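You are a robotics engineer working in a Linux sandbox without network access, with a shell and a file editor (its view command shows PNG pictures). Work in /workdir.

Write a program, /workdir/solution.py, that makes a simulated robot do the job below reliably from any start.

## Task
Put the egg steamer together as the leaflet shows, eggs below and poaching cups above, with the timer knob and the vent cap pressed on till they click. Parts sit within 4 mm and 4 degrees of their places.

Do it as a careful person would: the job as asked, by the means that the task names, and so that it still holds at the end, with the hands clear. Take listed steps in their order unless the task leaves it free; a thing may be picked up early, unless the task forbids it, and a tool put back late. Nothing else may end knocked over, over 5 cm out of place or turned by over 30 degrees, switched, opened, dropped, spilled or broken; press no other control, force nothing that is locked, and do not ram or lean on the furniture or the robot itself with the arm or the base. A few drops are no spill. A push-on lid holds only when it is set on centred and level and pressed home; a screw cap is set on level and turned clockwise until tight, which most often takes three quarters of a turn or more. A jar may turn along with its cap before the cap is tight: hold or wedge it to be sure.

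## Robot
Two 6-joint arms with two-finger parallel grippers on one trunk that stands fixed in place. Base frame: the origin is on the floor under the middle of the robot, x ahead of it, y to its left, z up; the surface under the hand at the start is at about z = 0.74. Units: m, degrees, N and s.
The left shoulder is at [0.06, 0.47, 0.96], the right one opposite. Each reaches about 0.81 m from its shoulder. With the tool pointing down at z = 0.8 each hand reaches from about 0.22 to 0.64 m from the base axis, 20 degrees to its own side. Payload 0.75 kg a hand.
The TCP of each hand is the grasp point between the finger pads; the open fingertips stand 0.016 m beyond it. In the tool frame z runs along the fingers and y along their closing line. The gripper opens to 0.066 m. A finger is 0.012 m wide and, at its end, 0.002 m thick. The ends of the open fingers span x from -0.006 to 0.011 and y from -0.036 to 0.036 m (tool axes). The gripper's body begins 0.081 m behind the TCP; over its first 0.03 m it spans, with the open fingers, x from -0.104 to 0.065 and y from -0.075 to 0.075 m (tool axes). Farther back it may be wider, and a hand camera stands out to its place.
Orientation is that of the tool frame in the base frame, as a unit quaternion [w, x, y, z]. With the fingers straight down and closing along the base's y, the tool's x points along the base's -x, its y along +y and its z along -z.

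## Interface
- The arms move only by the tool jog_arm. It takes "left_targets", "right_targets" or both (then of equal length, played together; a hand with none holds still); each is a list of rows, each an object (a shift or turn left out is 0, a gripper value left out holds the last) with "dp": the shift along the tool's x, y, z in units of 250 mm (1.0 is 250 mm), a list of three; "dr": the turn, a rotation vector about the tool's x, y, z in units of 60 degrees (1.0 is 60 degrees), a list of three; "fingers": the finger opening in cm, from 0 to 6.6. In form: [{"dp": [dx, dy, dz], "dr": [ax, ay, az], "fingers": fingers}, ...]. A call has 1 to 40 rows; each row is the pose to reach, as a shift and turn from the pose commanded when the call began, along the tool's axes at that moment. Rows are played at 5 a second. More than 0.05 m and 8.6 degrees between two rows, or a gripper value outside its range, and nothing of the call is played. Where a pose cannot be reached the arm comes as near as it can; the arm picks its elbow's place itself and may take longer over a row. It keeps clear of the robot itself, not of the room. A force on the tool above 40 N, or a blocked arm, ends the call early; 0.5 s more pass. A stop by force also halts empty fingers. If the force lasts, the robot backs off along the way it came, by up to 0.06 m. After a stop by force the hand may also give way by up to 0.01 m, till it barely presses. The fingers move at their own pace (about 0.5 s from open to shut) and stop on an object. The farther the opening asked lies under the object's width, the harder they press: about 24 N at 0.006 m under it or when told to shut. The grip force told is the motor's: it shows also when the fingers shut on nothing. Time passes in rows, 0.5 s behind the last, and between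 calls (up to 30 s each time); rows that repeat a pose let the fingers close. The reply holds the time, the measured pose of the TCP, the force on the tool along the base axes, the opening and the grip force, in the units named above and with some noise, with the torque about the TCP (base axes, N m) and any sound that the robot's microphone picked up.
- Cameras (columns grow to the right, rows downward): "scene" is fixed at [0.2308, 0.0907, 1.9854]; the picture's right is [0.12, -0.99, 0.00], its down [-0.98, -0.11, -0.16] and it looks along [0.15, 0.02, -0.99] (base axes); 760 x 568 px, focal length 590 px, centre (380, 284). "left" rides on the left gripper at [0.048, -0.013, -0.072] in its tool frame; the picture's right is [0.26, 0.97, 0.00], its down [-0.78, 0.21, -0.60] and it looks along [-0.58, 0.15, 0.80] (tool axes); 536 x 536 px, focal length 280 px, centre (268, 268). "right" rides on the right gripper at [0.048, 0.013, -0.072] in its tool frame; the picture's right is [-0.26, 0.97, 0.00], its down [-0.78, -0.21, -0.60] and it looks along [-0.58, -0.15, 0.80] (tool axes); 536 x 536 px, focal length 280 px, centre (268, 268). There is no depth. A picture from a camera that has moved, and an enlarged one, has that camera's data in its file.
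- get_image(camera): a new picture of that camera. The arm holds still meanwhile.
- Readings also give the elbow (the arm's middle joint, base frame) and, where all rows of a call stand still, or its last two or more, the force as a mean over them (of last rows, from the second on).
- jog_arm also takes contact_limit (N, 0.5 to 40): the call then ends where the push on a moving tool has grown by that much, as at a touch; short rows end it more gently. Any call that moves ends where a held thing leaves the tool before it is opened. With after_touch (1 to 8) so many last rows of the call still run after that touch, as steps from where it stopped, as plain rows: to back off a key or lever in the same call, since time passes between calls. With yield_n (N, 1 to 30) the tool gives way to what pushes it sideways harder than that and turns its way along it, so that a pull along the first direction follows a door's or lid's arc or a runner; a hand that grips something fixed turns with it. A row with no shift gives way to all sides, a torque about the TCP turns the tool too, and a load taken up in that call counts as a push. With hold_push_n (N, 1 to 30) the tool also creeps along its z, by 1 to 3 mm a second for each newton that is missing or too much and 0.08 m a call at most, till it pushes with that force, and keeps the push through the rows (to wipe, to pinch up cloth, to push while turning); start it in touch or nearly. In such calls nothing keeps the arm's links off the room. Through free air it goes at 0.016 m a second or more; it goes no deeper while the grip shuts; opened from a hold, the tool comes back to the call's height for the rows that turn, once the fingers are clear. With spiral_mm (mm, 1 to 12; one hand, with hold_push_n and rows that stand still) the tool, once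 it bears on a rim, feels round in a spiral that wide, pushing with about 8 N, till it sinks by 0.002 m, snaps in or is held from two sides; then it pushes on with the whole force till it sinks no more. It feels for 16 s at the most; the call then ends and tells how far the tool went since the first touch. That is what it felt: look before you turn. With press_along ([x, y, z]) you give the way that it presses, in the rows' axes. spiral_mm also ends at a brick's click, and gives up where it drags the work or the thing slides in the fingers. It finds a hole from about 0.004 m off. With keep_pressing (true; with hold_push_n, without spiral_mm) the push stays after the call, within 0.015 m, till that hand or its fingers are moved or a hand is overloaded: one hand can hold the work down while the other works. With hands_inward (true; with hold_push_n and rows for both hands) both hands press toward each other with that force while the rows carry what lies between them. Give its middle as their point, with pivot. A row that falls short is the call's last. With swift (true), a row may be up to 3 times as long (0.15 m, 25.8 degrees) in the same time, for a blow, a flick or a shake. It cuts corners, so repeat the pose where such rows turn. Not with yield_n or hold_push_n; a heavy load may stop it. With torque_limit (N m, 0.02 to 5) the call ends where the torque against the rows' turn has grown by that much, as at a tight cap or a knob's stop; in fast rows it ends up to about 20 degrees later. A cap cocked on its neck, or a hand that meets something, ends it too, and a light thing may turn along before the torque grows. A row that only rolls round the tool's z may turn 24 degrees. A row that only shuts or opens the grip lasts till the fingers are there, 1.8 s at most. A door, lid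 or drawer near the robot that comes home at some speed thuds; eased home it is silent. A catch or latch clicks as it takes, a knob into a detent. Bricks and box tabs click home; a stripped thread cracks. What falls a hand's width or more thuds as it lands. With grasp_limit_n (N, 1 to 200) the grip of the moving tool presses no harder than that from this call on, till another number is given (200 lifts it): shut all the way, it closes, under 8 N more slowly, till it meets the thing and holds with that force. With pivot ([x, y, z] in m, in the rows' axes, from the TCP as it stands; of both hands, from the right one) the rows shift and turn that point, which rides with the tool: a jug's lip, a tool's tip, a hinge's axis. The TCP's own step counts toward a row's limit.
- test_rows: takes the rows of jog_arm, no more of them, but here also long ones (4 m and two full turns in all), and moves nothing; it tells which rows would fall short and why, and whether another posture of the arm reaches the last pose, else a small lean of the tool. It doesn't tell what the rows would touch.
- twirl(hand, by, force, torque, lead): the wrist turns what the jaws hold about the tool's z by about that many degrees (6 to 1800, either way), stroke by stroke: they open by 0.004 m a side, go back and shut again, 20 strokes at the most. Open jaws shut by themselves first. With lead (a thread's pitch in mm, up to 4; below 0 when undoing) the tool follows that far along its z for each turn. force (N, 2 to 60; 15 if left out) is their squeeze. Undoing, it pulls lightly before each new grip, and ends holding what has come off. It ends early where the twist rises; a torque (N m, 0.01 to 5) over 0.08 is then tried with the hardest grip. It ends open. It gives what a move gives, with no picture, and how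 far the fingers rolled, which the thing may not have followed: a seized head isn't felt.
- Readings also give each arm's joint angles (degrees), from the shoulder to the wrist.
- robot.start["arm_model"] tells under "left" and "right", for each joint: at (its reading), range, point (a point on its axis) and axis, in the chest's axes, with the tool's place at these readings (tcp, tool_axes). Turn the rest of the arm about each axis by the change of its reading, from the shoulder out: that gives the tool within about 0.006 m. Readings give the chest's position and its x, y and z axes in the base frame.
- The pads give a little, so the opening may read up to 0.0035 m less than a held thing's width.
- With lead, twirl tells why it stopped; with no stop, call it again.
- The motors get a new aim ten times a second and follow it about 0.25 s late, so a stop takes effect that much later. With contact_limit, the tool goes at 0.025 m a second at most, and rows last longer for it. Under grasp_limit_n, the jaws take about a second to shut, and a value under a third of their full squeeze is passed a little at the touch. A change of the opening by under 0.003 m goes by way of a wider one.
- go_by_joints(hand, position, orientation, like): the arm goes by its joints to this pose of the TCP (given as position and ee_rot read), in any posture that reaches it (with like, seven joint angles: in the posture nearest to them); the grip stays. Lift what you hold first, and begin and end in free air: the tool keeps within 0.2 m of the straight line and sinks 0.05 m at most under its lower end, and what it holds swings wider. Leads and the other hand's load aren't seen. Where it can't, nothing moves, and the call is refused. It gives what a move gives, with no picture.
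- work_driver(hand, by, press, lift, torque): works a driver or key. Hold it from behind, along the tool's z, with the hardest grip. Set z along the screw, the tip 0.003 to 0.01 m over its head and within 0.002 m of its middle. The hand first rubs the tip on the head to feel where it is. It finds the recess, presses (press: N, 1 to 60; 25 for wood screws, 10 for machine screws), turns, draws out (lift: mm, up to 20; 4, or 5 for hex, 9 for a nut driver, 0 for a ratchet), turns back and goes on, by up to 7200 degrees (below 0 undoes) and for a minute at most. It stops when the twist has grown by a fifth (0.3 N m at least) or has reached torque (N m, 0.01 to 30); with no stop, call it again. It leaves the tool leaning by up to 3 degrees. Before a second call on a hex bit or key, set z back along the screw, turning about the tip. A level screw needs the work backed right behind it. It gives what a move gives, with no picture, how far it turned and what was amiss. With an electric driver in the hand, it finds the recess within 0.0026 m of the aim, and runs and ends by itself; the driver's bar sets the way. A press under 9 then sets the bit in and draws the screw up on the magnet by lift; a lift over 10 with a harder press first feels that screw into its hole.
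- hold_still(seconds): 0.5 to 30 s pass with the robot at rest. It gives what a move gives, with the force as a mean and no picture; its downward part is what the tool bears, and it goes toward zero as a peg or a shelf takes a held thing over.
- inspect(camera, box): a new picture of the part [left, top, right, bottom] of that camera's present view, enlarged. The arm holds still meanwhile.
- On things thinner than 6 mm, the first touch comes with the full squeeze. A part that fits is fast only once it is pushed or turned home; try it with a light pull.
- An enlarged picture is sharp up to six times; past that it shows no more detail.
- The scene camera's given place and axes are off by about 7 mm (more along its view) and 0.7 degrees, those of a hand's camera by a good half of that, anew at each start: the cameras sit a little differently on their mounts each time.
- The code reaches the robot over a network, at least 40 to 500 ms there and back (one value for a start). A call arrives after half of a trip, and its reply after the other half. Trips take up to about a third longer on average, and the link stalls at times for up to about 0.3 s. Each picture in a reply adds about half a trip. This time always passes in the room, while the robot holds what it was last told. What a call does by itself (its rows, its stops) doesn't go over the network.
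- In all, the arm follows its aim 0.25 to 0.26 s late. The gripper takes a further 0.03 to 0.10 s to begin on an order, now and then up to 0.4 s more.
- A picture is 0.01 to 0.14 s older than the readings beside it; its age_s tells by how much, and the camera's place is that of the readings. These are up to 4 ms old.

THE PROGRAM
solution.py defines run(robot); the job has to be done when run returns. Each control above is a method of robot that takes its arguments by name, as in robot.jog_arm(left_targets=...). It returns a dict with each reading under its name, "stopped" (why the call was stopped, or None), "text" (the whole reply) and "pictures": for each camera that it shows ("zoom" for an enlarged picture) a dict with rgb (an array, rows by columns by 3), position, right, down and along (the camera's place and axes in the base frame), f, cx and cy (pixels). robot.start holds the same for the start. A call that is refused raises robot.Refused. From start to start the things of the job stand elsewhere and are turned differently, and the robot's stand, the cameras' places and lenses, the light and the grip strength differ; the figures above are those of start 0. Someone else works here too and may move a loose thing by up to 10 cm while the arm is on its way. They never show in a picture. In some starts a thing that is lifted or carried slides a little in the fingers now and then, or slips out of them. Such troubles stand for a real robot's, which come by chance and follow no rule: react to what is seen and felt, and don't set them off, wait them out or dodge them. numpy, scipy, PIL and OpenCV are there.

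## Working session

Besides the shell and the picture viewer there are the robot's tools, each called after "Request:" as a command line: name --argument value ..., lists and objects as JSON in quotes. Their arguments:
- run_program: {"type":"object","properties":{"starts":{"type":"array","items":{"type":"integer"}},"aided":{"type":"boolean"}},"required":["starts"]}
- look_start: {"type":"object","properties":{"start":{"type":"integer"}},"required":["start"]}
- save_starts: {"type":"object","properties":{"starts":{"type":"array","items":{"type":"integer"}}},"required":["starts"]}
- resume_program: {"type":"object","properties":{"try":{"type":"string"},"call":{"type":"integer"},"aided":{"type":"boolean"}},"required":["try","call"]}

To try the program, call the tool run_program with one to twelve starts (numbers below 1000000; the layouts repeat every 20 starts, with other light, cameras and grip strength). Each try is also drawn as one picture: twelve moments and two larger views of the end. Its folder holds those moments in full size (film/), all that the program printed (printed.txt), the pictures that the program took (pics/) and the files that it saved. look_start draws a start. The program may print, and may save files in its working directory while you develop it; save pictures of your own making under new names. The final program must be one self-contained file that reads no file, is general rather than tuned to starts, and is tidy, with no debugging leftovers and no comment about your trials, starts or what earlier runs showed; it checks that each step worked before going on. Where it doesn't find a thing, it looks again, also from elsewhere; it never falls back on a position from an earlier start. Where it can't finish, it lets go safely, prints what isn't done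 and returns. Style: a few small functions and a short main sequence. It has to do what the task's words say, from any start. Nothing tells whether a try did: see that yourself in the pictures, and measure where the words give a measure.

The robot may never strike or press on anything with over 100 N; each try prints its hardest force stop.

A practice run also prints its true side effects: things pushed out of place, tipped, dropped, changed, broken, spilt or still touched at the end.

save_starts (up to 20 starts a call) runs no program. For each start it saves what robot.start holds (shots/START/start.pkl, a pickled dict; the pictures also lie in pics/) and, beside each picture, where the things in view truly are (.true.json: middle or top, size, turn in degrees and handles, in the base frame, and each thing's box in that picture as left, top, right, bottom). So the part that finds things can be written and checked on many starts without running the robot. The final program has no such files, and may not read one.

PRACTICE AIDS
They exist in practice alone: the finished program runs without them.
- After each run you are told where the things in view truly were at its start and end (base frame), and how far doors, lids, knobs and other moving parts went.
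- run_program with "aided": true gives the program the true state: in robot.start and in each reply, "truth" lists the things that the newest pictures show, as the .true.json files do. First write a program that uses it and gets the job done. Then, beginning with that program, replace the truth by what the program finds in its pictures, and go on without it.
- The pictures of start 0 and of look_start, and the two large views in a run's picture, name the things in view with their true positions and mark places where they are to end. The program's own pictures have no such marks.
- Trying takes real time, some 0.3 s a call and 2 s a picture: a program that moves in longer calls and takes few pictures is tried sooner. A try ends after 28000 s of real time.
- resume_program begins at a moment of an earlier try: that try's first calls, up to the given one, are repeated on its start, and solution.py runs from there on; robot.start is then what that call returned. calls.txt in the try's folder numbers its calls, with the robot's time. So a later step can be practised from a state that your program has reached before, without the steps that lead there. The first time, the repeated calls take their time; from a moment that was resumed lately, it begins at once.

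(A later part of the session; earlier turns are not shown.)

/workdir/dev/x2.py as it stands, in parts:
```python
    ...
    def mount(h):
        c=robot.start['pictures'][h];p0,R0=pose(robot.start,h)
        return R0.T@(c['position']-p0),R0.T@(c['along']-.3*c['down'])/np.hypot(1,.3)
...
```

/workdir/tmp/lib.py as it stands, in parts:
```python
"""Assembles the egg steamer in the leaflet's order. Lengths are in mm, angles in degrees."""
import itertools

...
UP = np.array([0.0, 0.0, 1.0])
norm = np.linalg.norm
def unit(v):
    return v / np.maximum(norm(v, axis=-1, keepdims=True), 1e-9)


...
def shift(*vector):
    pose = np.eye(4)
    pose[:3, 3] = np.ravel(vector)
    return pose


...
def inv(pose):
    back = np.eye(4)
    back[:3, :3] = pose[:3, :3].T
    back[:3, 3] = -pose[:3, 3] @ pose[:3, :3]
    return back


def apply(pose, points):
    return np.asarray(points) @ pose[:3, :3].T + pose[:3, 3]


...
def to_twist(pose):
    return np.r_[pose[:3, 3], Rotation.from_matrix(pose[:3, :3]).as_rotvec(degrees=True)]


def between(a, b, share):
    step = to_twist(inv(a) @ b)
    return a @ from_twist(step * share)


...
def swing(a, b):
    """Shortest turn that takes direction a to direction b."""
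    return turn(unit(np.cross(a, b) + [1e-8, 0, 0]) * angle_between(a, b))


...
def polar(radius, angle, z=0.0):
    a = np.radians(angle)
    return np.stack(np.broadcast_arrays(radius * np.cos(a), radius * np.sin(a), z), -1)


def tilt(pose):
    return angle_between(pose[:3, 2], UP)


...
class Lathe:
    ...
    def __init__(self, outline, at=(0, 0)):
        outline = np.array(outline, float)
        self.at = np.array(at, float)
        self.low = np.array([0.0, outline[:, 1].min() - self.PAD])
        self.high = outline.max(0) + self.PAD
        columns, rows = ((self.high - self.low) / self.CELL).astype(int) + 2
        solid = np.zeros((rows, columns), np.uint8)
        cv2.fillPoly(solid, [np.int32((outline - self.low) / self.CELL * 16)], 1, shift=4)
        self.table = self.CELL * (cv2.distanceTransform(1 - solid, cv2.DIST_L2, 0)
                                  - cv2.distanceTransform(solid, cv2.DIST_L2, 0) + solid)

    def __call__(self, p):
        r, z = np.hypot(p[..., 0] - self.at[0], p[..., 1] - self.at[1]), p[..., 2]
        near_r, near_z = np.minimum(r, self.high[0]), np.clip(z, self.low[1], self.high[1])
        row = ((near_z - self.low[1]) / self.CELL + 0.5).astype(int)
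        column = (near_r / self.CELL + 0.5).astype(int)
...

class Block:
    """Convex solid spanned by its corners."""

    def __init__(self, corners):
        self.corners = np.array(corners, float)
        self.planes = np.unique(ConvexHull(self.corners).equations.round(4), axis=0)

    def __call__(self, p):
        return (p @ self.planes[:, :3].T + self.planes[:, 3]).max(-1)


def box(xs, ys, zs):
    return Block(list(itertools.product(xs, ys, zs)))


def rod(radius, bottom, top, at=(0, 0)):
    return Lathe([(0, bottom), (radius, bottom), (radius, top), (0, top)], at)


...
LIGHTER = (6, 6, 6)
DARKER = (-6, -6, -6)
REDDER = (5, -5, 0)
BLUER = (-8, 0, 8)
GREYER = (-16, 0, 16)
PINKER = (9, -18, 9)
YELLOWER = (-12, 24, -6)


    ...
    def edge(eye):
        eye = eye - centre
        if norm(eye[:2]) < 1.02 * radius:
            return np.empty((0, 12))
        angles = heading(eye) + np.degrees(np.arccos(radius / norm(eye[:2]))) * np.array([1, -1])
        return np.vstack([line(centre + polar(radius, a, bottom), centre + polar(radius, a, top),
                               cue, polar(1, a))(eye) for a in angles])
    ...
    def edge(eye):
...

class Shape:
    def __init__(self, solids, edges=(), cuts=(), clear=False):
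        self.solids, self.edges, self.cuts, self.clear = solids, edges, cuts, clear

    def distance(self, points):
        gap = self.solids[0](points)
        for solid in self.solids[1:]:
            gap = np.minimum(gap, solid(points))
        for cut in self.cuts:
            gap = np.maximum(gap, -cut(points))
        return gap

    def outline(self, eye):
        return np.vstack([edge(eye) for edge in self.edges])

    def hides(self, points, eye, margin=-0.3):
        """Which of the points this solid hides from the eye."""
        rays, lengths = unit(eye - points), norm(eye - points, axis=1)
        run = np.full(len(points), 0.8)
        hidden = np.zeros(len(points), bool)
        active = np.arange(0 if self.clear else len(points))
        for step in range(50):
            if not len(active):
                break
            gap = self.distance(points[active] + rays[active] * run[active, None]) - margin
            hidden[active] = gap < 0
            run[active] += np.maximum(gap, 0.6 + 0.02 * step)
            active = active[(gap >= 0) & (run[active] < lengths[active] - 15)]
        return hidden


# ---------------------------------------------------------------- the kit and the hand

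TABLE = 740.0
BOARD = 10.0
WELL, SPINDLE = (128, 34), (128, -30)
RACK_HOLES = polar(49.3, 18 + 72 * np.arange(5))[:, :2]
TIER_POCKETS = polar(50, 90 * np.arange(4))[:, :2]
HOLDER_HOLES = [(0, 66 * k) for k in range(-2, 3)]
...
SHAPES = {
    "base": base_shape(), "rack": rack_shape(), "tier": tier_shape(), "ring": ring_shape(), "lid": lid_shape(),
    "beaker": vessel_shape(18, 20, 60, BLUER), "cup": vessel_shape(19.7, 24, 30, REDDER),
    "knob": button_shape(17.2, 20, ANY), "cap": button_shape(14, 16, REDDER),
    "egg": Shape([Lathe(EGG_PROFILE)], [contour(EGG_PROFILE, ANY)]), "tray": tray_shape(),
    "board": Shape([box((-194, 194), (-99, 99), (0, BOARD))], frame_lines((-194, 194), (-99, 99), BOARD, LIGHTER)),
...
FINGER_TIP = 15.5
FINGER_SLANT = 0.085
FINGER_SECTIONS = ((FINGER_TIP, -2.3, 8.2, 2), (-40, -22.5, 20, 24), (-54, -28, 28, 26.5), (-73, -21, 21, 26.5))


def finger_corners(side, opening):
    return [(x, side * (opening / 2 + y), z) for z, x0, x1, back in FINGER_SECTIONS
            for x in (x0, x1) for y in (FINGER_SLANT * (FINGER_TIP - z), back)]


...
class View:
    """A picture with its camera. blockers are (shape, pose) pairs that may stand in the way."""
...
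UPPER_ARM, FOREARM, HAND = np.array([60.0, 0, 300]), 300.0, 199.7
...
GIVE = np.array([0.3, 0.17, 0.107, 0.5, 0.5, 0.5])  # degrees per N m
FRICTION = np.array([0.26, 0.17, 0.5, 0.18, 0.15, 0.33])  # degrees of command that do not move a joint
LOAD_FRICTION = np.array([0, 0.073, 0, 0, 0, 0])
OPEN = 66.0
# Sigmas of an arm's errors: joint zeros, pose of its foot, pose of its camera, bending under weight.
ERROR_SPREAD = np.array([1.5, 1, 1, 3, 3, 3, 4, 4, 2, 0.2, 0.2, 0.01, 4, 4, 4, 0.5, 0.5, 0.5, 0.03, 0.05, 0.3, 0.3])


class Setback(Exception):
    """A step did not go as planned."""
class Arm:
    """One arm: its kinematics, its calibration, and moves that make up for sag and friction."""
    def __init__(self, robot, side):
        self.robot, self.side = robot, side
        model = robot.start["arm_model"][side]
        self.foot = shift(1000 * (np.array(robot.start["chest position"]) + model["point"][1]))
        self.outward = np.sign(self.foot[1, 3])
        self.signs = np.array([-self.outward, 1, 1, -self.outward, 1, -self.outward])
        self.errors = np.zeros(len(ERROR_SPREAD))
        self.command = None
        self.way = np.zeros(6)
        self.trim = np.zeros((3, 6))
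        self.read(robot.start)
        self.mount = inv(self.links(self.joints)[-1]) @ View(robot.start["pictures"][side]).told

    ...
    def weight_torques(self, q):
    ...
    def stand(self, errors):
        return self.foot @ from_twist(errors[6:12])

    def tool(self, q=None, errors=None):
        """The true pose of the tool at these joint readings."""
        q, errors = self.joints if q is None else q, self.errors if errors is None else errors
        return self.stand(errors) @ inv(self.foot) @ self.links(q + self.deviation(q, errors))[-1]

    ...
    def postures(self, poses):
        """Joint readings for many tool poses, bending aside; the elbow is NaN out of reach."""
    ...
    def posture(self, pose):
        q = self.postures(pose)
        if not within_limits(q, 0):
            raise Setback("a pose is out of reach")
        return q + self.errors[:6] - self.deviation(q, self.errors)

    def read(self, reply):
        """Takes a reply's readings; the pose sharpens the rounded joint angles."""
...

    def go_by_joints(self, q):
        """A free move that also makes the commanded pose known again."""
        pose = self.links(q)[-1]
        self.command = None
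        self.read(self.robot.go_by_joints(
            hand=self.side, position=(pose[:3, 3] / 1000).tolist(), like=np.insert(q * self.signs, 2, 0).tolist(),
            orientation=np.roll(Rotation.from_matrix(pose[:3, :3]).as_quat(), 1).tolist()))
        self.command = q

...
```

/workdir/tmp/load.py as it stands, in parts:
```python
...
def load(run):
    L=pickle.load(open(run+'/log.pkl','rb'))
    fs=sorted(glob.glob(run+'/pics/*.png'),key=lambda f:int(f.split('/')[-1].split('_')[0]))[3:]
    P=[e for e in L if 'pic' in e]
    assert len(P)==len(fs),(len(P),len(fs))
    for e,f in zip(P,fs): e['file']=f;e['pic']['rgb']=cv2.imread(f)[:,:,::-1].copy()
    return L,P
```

View /workdir/tmp/a.png

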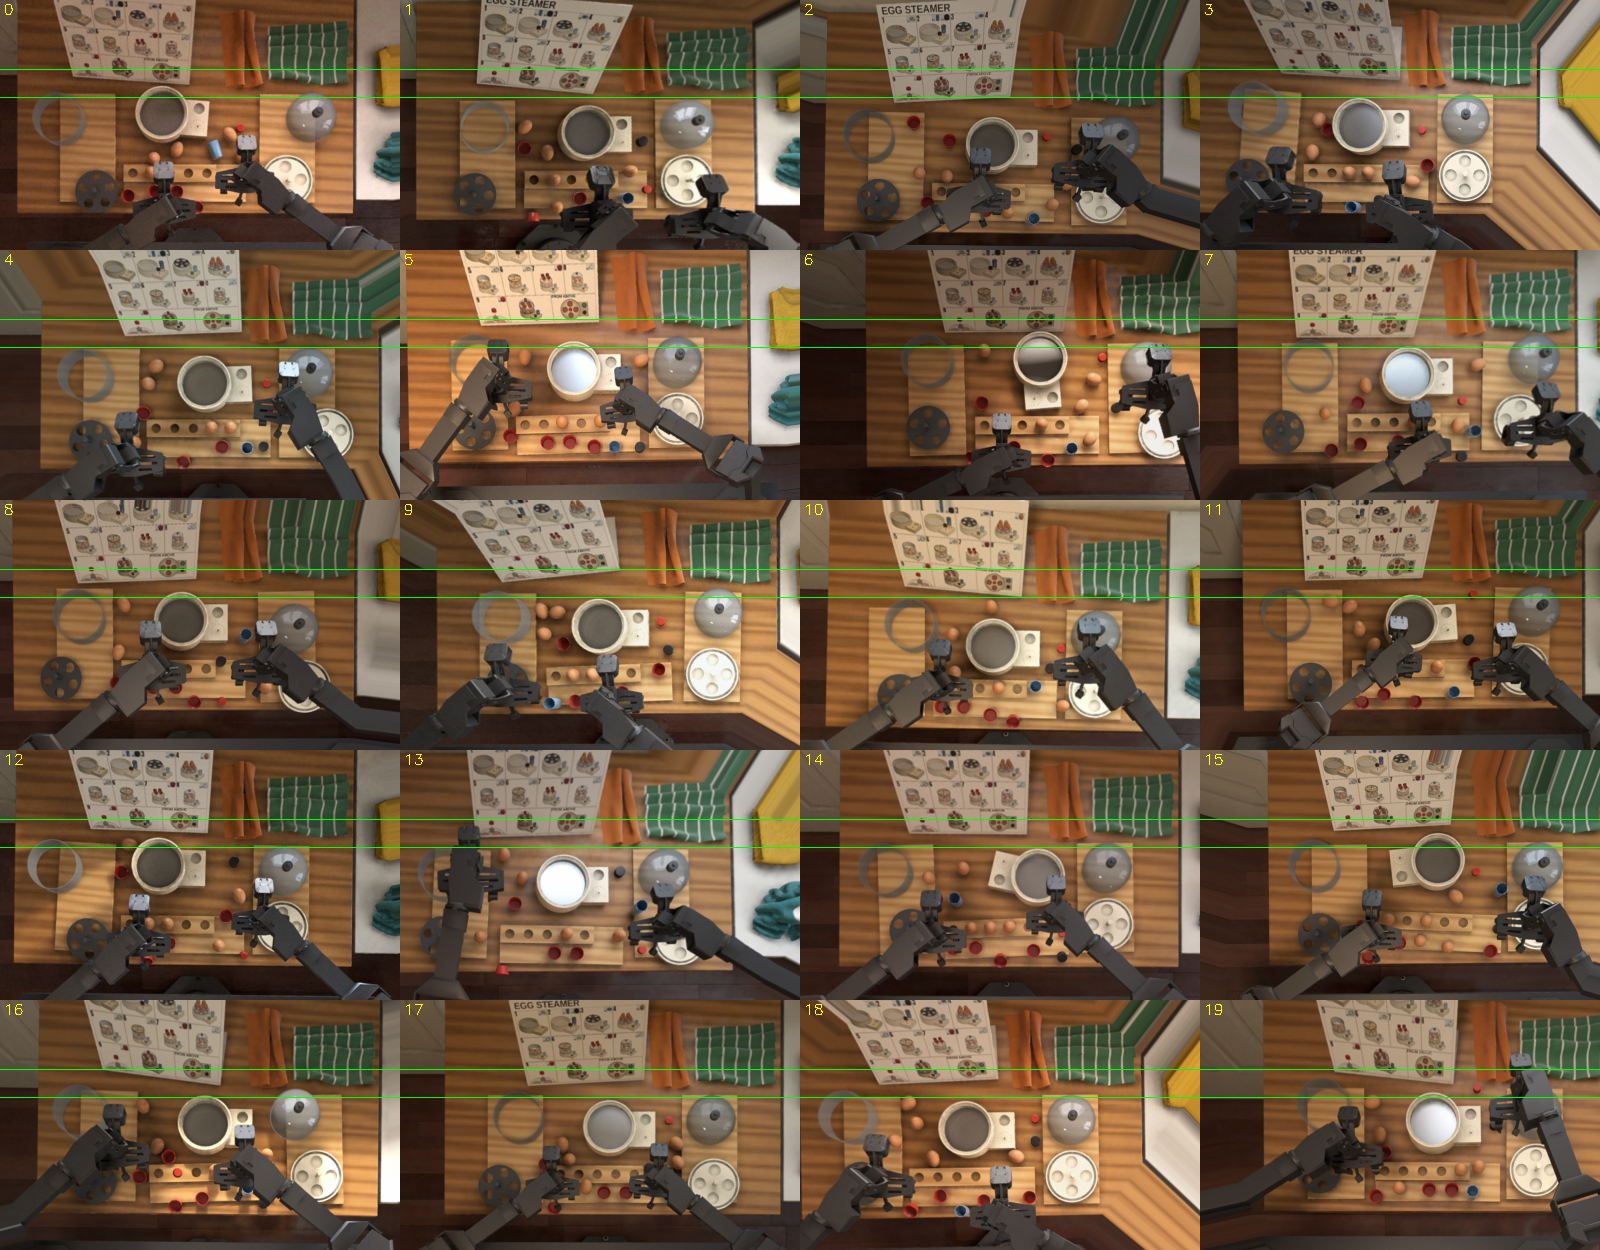

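```bash
cd /workdir && python3 - <<'EOF'
import re
def sub(f,a,b):
    s=open(f).read();assert s.count(a)==1,(f,a,s.count(a));open(f,'w').write(s.replace(a,b))
def cut(f,a,b,new):
    s=open(f).read();i=s.index(a);j=s.index(b,i) if b else len(s);open(f,'w').write(s[:i]+new+s[j:])
open('tmp/ed.py','w').write('''import os
os.chdir('/workdir/dev')
def sub(f,a,b):
    s=open(f).read();assert s.count(a)==1,(f,a,s.count(a));open(f,'w').write(s.replace(a,b))
def cut(f,a,b,new):
    s=open(f).read();i=s.index(a);j=s.index(b,i+1) if b else len(s);open(f,'w').write(s[:i]+new+s[j:])
''')
f='dev/b_shape.py'
sub(f,'''                                  - cv2.distanceTransform(solid, cv2.DIST_L2, 0) + solid)
''','''                                  - cv2.distanceTransform(solid, cv2.DIST_L2, 0) + solid)
        pitch = max(7, outline[:, 0].max() / 5)
        corners = cv2.approxPolyDP(np.float32(outline), 0.3, True)[:, 0]
        self.skin = np.vstack([circle(r, int(2 * np.pi * r / pitch) + 1, z) + [*at, 0]
                               for r, z in subdivided([*corners, corners[0]], 1.5 * pitch)[1:]])
''')
cut(f,'class Block:','def rod(','''class Block:
    """Convex solid through rectangular sections (z, x0, x1, y0, y1)."""

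    def __init__(self, sections, pitch=50):
        corners = [(x, y, z) for z, x0, x1, y0, y1 in sections for x in (x0, x1) for y in (y0, y1)]
        self.planes = np.unique(ConvexHull(corners).equations.round(4), axis=0)
        self.skin = np.vstack([subdivided([(x0, y0, z), (x1, y0, z), (x1, y1, z), (x0, y1, z), (x0, y0, z)], pitch)[1:]
                               for z, x0, x1, y0, y1 in subdivided(sections, pitch)])

    def __call__(self, p):
        return (p @ self.planes[:, :3].T + self.planes[:, 3]).max(-1)


def box(xs, ys, zs, pitch=50):
    return Block([(z, *xs, *ys) for z in zs], pitch)


''')
sub(f,'''DARKER = (-6, -6, -6)
''','');sub(f,'''PINKER = (9, -18, 9)
YELLOWER = (-12, 24, -6)
''','')
cut(f,'class Shape:',None,'''class Shape:
    def __init__(self, solids, edges=(), cuts=(), clear=False):
        self.solids, self.edges, self.cuts, self.clear = solids, edges, cuts, clear
        self.skin = np.vstack([solid.skin for solid in solids])
        self.centre = (self.skin.min(0) + self.skin.max(0)) / 2
        self.radius = norm(self.skin - self.centre, axis=1).max()

    def distance(self, points):
        gap = self.solids[0](points)
        for solid in self.solids[1:]:
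            gap = np.minimum(gap, solid(points))
        for cut in self.cuts:
            gap = np.maximum(gap, -cut(points))
        return gap

    def outline(self, eye):
        return np.vstack([edge(eye) for edge in self.edges])

    def hides(self, points, eye, margin=-0.3):
        """Which of the points this solid hides from the eye."""
        rays, towards = unit(eye - points), self.centre - points
        nearest = (rays * towards).sum(1)
        half = np.sqrt(np.maximum((self.radius + 3) ** 2 - (towards ** 2).sum(1) + nearest ** 2, 0))
        run, end = np.maximum(nearest - half, 0.8), np.minimum(nearest + half, norm(eye - points, axis=1) - 15)
        hidden = np.zeros(len(points), bool)
        active = np.flatnonzero((run < end) & (not self.clear))
        for step in range(50):
            if not len(active):
                break
            gap = self.distance(points[active] + rays[active] * run[active, None])
            gap -= np.minimum(margin, 0.2 * run[active] - 0.3 - max(margin, 0))
            hidden[active] = gap < 0
            run[active] += np.maximum(gap, 0.6 + 0.02 * step)
            active = active[(gap >= 0) & (run[active] < end[active])]
        return hidden


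''')
open('dev/a_math.py','a').write('''def circle(radius, count, z=0.0):
    return polar(radius, np.arange(count) * 360 / count, z)


def subdivided(corners, pitch):
    """A polyline with points put in so that no coordinate steps by more than pitch."""
    corners = np.array(corners, float)
    pieces = [np.linspace(a, b, int(np.max(np.abs(b - a) / pitch)) + 2)[1:] for a, b in zip(corners, corners[1:])]
    return np.vstack([corners[:1], *pieces])


def eased(count):
    return (1 - np.cos(np.pi * np.arange(1, count + 1) / count)) / 2


''')
f='dev/c_parts.py'
cut(f,'def finger_corners',None,'''@functools.cache
def fingers_shape(opening):
    return Shape([Block([(z, x0, x1, side * (opening / 2 + FINGER_SLANT * (FINGER_TIP - z)), side * (opening / 2 + back))
                         for z, x0, x1, back in FINGER_SECTIONS], 7) for side in (-1, 1)])


@functools.cache
def hand_shape(opening):
    return Shape(fingers_shape(opening).solids + [box(*spans, 15) for spans in HAND_BOXES])


''')
sub(f,'''(-73, -21, 21, 26.5))
''','''(-73, -21, 21, 26.5))
HAND_BOXES = (((-26, 26), (-78, 78), (-105, -71)), ((26, 67), (-26, 26), (-93, -68)),
              ((-114, -60), (-24, 24), (-140, -88)), ((-60, 22), (-20, 20), (-140, -100)),
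              ((-44, 44), (-37, 37), (-215, -138)))
LINK_SHAPE = Shape([box((-32, 32), (-38, 38), (-30, 330), 40)])
''')
sub('dev/a_math.py','import itertools','import functools\nimport itertools')

f='dev/e_arm.py'
sub(f,'''ERROR_SPREAD = np.array([1.5, 1, 1, 3, 3, 3, 4, 4, 2, 0.2, 0.2, 0.01, 4, 4, 4, 0.5, 0.5, 0.5, 0.03, 0.05, 0.3, 0.3])
''','''ERROR_SPREAD = np.array([2, 1, 1, 3, 3, 3, 12, 12, 3, 0.2, 0.2, 0.01, 4, 4, 4, 0.5, 0.5, 0.5, 0.03, 0.05, 0.3, 0.3])
''')
sub(f,'''        self.way = np.zeros(6)
        self.trim = np.zeros((3, 6))
''','''        self.load = self.grasp = self.other = None
''')
cut(f,'    def go_by_joints',None,'''    def call(self, control, **arguments):
        try:
            reply = control(**arguments)
        except self.robot.Refused as refusal:
            raise Setback(str(refusal)) from refusal
        self.read(reply)
        self.other.read(reply)
        if self.load:
            self.load.pose = self.tool() @ self.grasp
        if reply["stopped"]:
            self.command = None
            raise Setback(reply["stopped"])

    def go_by_joints(self, q):
        """A move through free air that also makes the commanded pose known."""
        pose = self.links(q + self.lead(q, 0))[-1]
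        self.call(self.robot.go_by_joints, hand=self.side, position=(pose[:3, 3] / 1000).tolist(),
                  orientation=np.roll(Rotation.from_matrix(pose[:3, :3]).as_quat(), 1).tolist(),
                  like=np.insert(q * self.signs, 2, 0).tolist())
        self.command = pose

    def commanded(self):
        """The commanded pose; after a stop it can only be guessed."""
        return self.links(self.joints + self.lead(self.joints, 0))[-1] if self.command is None else self.command

    def send(self, poses, opening=None, **options):
        """Plays commanded poses as rows."""
        track = [self.commanded()]
        for pose in poses:
            count = int(span(track[-1], pose, 49, 8.5)) + 1
            track += [between(track[-1], pose, (k + 1) / count) for k in range(count)]
        for first in range(0, len(track) - 1, 40):
            twists = [to_twist(inv(track[first]) @ pose).round(6) for pose in track[first + 1:first + 41]]
            rows = [{"dp": (t[:3] / 250).tolist(), "dr": (t[3:] / 60).tolist()} for t in twists]
            if opening is not None:
                rows[0]["fingers"] = float(np.clip(opening, 0, OPEN)) / 10
            self.call(self.robot.jog_arm, **{self.side + "_targets": rows}, **options)
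            self.command = None if self.command is None else track[first + len(rows)]

    def lead(self, q, way):
        """How far the command has to lie ahead of joints that move this way (-1, 0 or 1 each)."""
        torques = self.weight_torques(q)
        return way * (FRICTION + LOAD_FRICTION * np.abs(torques)) - GIVE * torques

    def commands(self, path):
        """The commanded poses that take the joints through these postures."""
        poses, last, way = [], self.joints, np.zeros(6)
        for q in path:
            moving = np.abs(q - last) > 0.02
            way = np.where(moving, np.sign(q - last), way)
            last = np.where(moving, q, last)
            poses.append(self.links(q + self.lead(q, way))[-1])
        return poses

    def follow(self, path, opening=None):
        self.send(self.commands([*path, path[-1]]), opening)
        if np.abs(self.joints - path[-1]).max() > 4:
            self.command = None
            raise Setback("the arm did not get where it was sent")

    def sweep(self, start, end, pace=38):
        """Postures from one to another, easing in and out."""
        poses = [self.links(q)[-1] for q in np.linspace(start, end, 6)]
        count = int(1.57 * 5 * max(span(a, b, pace, 8.2) for a, b in zip(poses, poses[1:]))) + 1
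        return [start + (end - start) * share for share in eased(count)]

    def straight(self, pose, pace=20):
        """Postures along a straight line, easing in and out."""
        start = self.tool()
        count = int(1.5 * span(start, pose, pace, 6)) + 1
        return [self.posture(between(start, pose, share)) for share in eased(count)]

    def glide(self, pose, pace=20, opening=None):
        self.follow(self.straight(pose, pace), opening)

    def run_in(self, pose):
        """A way down to a pose that takes up each joint's slack: its first posture and its commands.

        The commands share one orientation, as pure shifts land the same way each time and turns do not.
        """
        goal = self.posture(pose)
        elbow = 1 if goal[2] > self.posture(shift(0, 0, 1) @ pose)[2] else -1
        way = np.array([1, 1, elbow, -1, -1, 1])
        back = self.rates(goal, (0, 0, -HAND))[:3] @ (way * [-0.25, 0.2 * elbow - 0.8, -0.8, 0, 0, 0])
        last = self.links(goal + self.lead(goal, way))[-1]
        return (self.posture(shift(back) @ pose) - way * [0, 0.1, 0.1, 0.7, 0.9, 0.7],
                [shift(back * share) @ last for share in (1, 0.5, 0.15, 0, 0)])

    def land(self, pose, point, tolerance, opening=None):
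        """Comes down until a point of the hand is where it would be at this tool pose, ready to sink on."""
        fix = np.zeros(3)
        for attempt in range(5):
            first, poses = self.run_in(pose)
            lead_up = self.commands(self.straight(self.tool(first), 12))
            self.send([shift(fix) @ each for each in lead_up + poses], opening)
            miss = apply(pose, point) - apply(self.tool(), point)
            if norm(miss * [1, 1, 0.3]) < tolerance * (1 + 0.25 * attempt):
                return
            fix += 0.9 * miss
            if norm(fix * [1, 1, 0.5]) > 7:
                break
        raise Setback("the hand does not settle")

    def push(self, offset, pace=4):
        """Shifts the command without turning it."""
        start = self.commanded()
        count = int(norm(offset) / pace) + 1
        self.send([shift(offset * min((k + 1) / count, 1)) @ start for k in range(count + 1)])

    def sink_to(self, pose):
        self.push(UP * (pose - self.tool())[2, 3])

    def give(self, force, point):
        """How far the command has to shift for a blocked point of the hand to push with this force."""
        rates = self.rates(self.joints, point)[:3]
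        return rates @ (GIVE * np.degrees(rates.T @ force) / 1000)

    def grip(self, opening):
        self.send([self.commanded()] * 2, opening)

    def bodies(self):
        """The arm's (shape, pose) pairs."""
        links = self.stand(self.errors) @ inv(self.foot) @ self.links(self.joints + self.errors[:6])
        return [(hand_shape(round(self.opening)), self.tool()), (LINK_SHAPE, links[2]),
                (LINK_SHAPE, links[1] @ swing(UP, UPPER_ARM))]


def span(a, b, length, angle):
    """The step between two poses in units of a length or an angle, whichever counts more."""
    step = to_twist(inv(a) @ b)
    return max(norm(step[:3]) / length, norm(step[3:]) / angle)


def within_limits(q, margin=1.0):
    low = np.array([-100, -60, 17, -150, 6, -173]) + margin * np.array([0, 0, 7, 50, 12, 8])
    high = np.array([100, 70.5, 162, 150, 124, 173]) - margin * np.array([0, 1.5, 8, 50, 8, 8])
    camera_clear = (q[..., 4] < 108 - 8 * margin) | (np.abs(q[..., 5]) < 130 - 8 * margin)
    return ((q > low) & (q < high)).all(-1) & camera_clear


''')
EOF
cat dev/[a-e]_*.py > tmp/lib.py; cat > tmp/r3.py <<'EOF'
import pickle,sys
from lib import *
np.set_printoptions(precision=0,suppress=True,linewidth=200)
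class R: start=pickle.load(open('/workdir/shots/10/start.pkl','rb'))
a=Arm(R,'left');print(len(hand_shape(60).skin),len(fingers_shape(60).skin),{k:len(s.skin) for k,s in SHAPES.items()})
eyes=[View(pickle.load(open(f'/workdir/shots/{i}/start.pkl','rb'))['pictures']['scene']).told[:3,3] for i in range(20)]
eyes=np.array(eyes+[e*[1,-1,1] for e in eyes])
T=np.array([(x,y,z) for x in(300,450,600,700) for y in(-250,-100,50,200,300) for z in(760,)]+[(x,y,z) for x in(500,640) for y in(-140,0,180) for z in(800,860,970)],float)
w=np.r_[np.ones(20),np.full(18,2)]
rng=np.random.default_rng(0);H=hand_shape(66).skin[::12];F=fingers_shape(0)
def cost(q,v=False):
    if not within_limits(q): return 1e9
    L=a.links(q);C=L[-1]@a.mount;X=apply(inv(C),T)
    ok=(abs(X[:,:2]).max(1)<.88*X[:,2])&~fingers_shape(66).hides(apply(inv(L[-1]),T),a.mount[:3,3],4)
    P=np.vstack([apply(L[-1],H),apply(L[2],LINK_SHAPE.skin[::3])])
    S=eyes[:,None]+(P-eyes[:,None])*((760-eyes[:,None,2:])/(P[:,2:]-eyes[:,None,2:]))
    hid=((S[...,0]>250)&(S[...,1]<600)).mean()
    low=max(0,930-P[:,2].min())+max(0,P[:,1].max()-800)+max(0,-40-P[:,0].min())
    if v: print(q,(w*~ok).sum(),round(hid,3),low,'tcp',L[-1][:3,3],'cam',C[:3,3],'lean',round(180-tilt(L[-1])),T[~ok].tolist())
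    return (w*~ok).sum()+100*hid+.2*low+abs(q-[-35,20,75,0,55,0])@[.06,.02,.02,.03,.02,.03]
for k in range(3):
    q=np.array([40,-20,110,-30,70,0.])+rng.normal(size=6)*10;c=cost(q)
    for i in range(2500):
        n=np.round(q+rng.normal(size=6)*rng.choice([2,6,20]));d=cost(n)
        if d<c: q,c=n,d
    print(round(cost(q,True),1))
EOF
python3 tmp/r3.py
```

```text
952 484 {'base': 352, 'rack': 185, 'tier': 311, 'ring': 252, 'lid': 538, 'beaker': 256, 'cup': 175, 'knob': 82, 'cap': 67, 'egg': 210, 'tray': 84, 'board': 48}
[ 34.  29.  78. -56. 115.   0.] 0.0 0.002 0 tcp [ 454.  555. 1033.] cam [ 423.  611. 1094.] lean 69 []
7.4
[ 37.  20.  90. -58. 111.  -2.] 0.0 0.002 0 tcp [ 426.  548. 1050.] cam [ 390.  601. 1111.] lean 70 []
7.8
[-71. -45.  81.   7. 115. -24.] 0.0 0.0 0 tcp [ 114.  380. 1283.] cam [  54.  428. 1326.] lean 29 []
5.8
```

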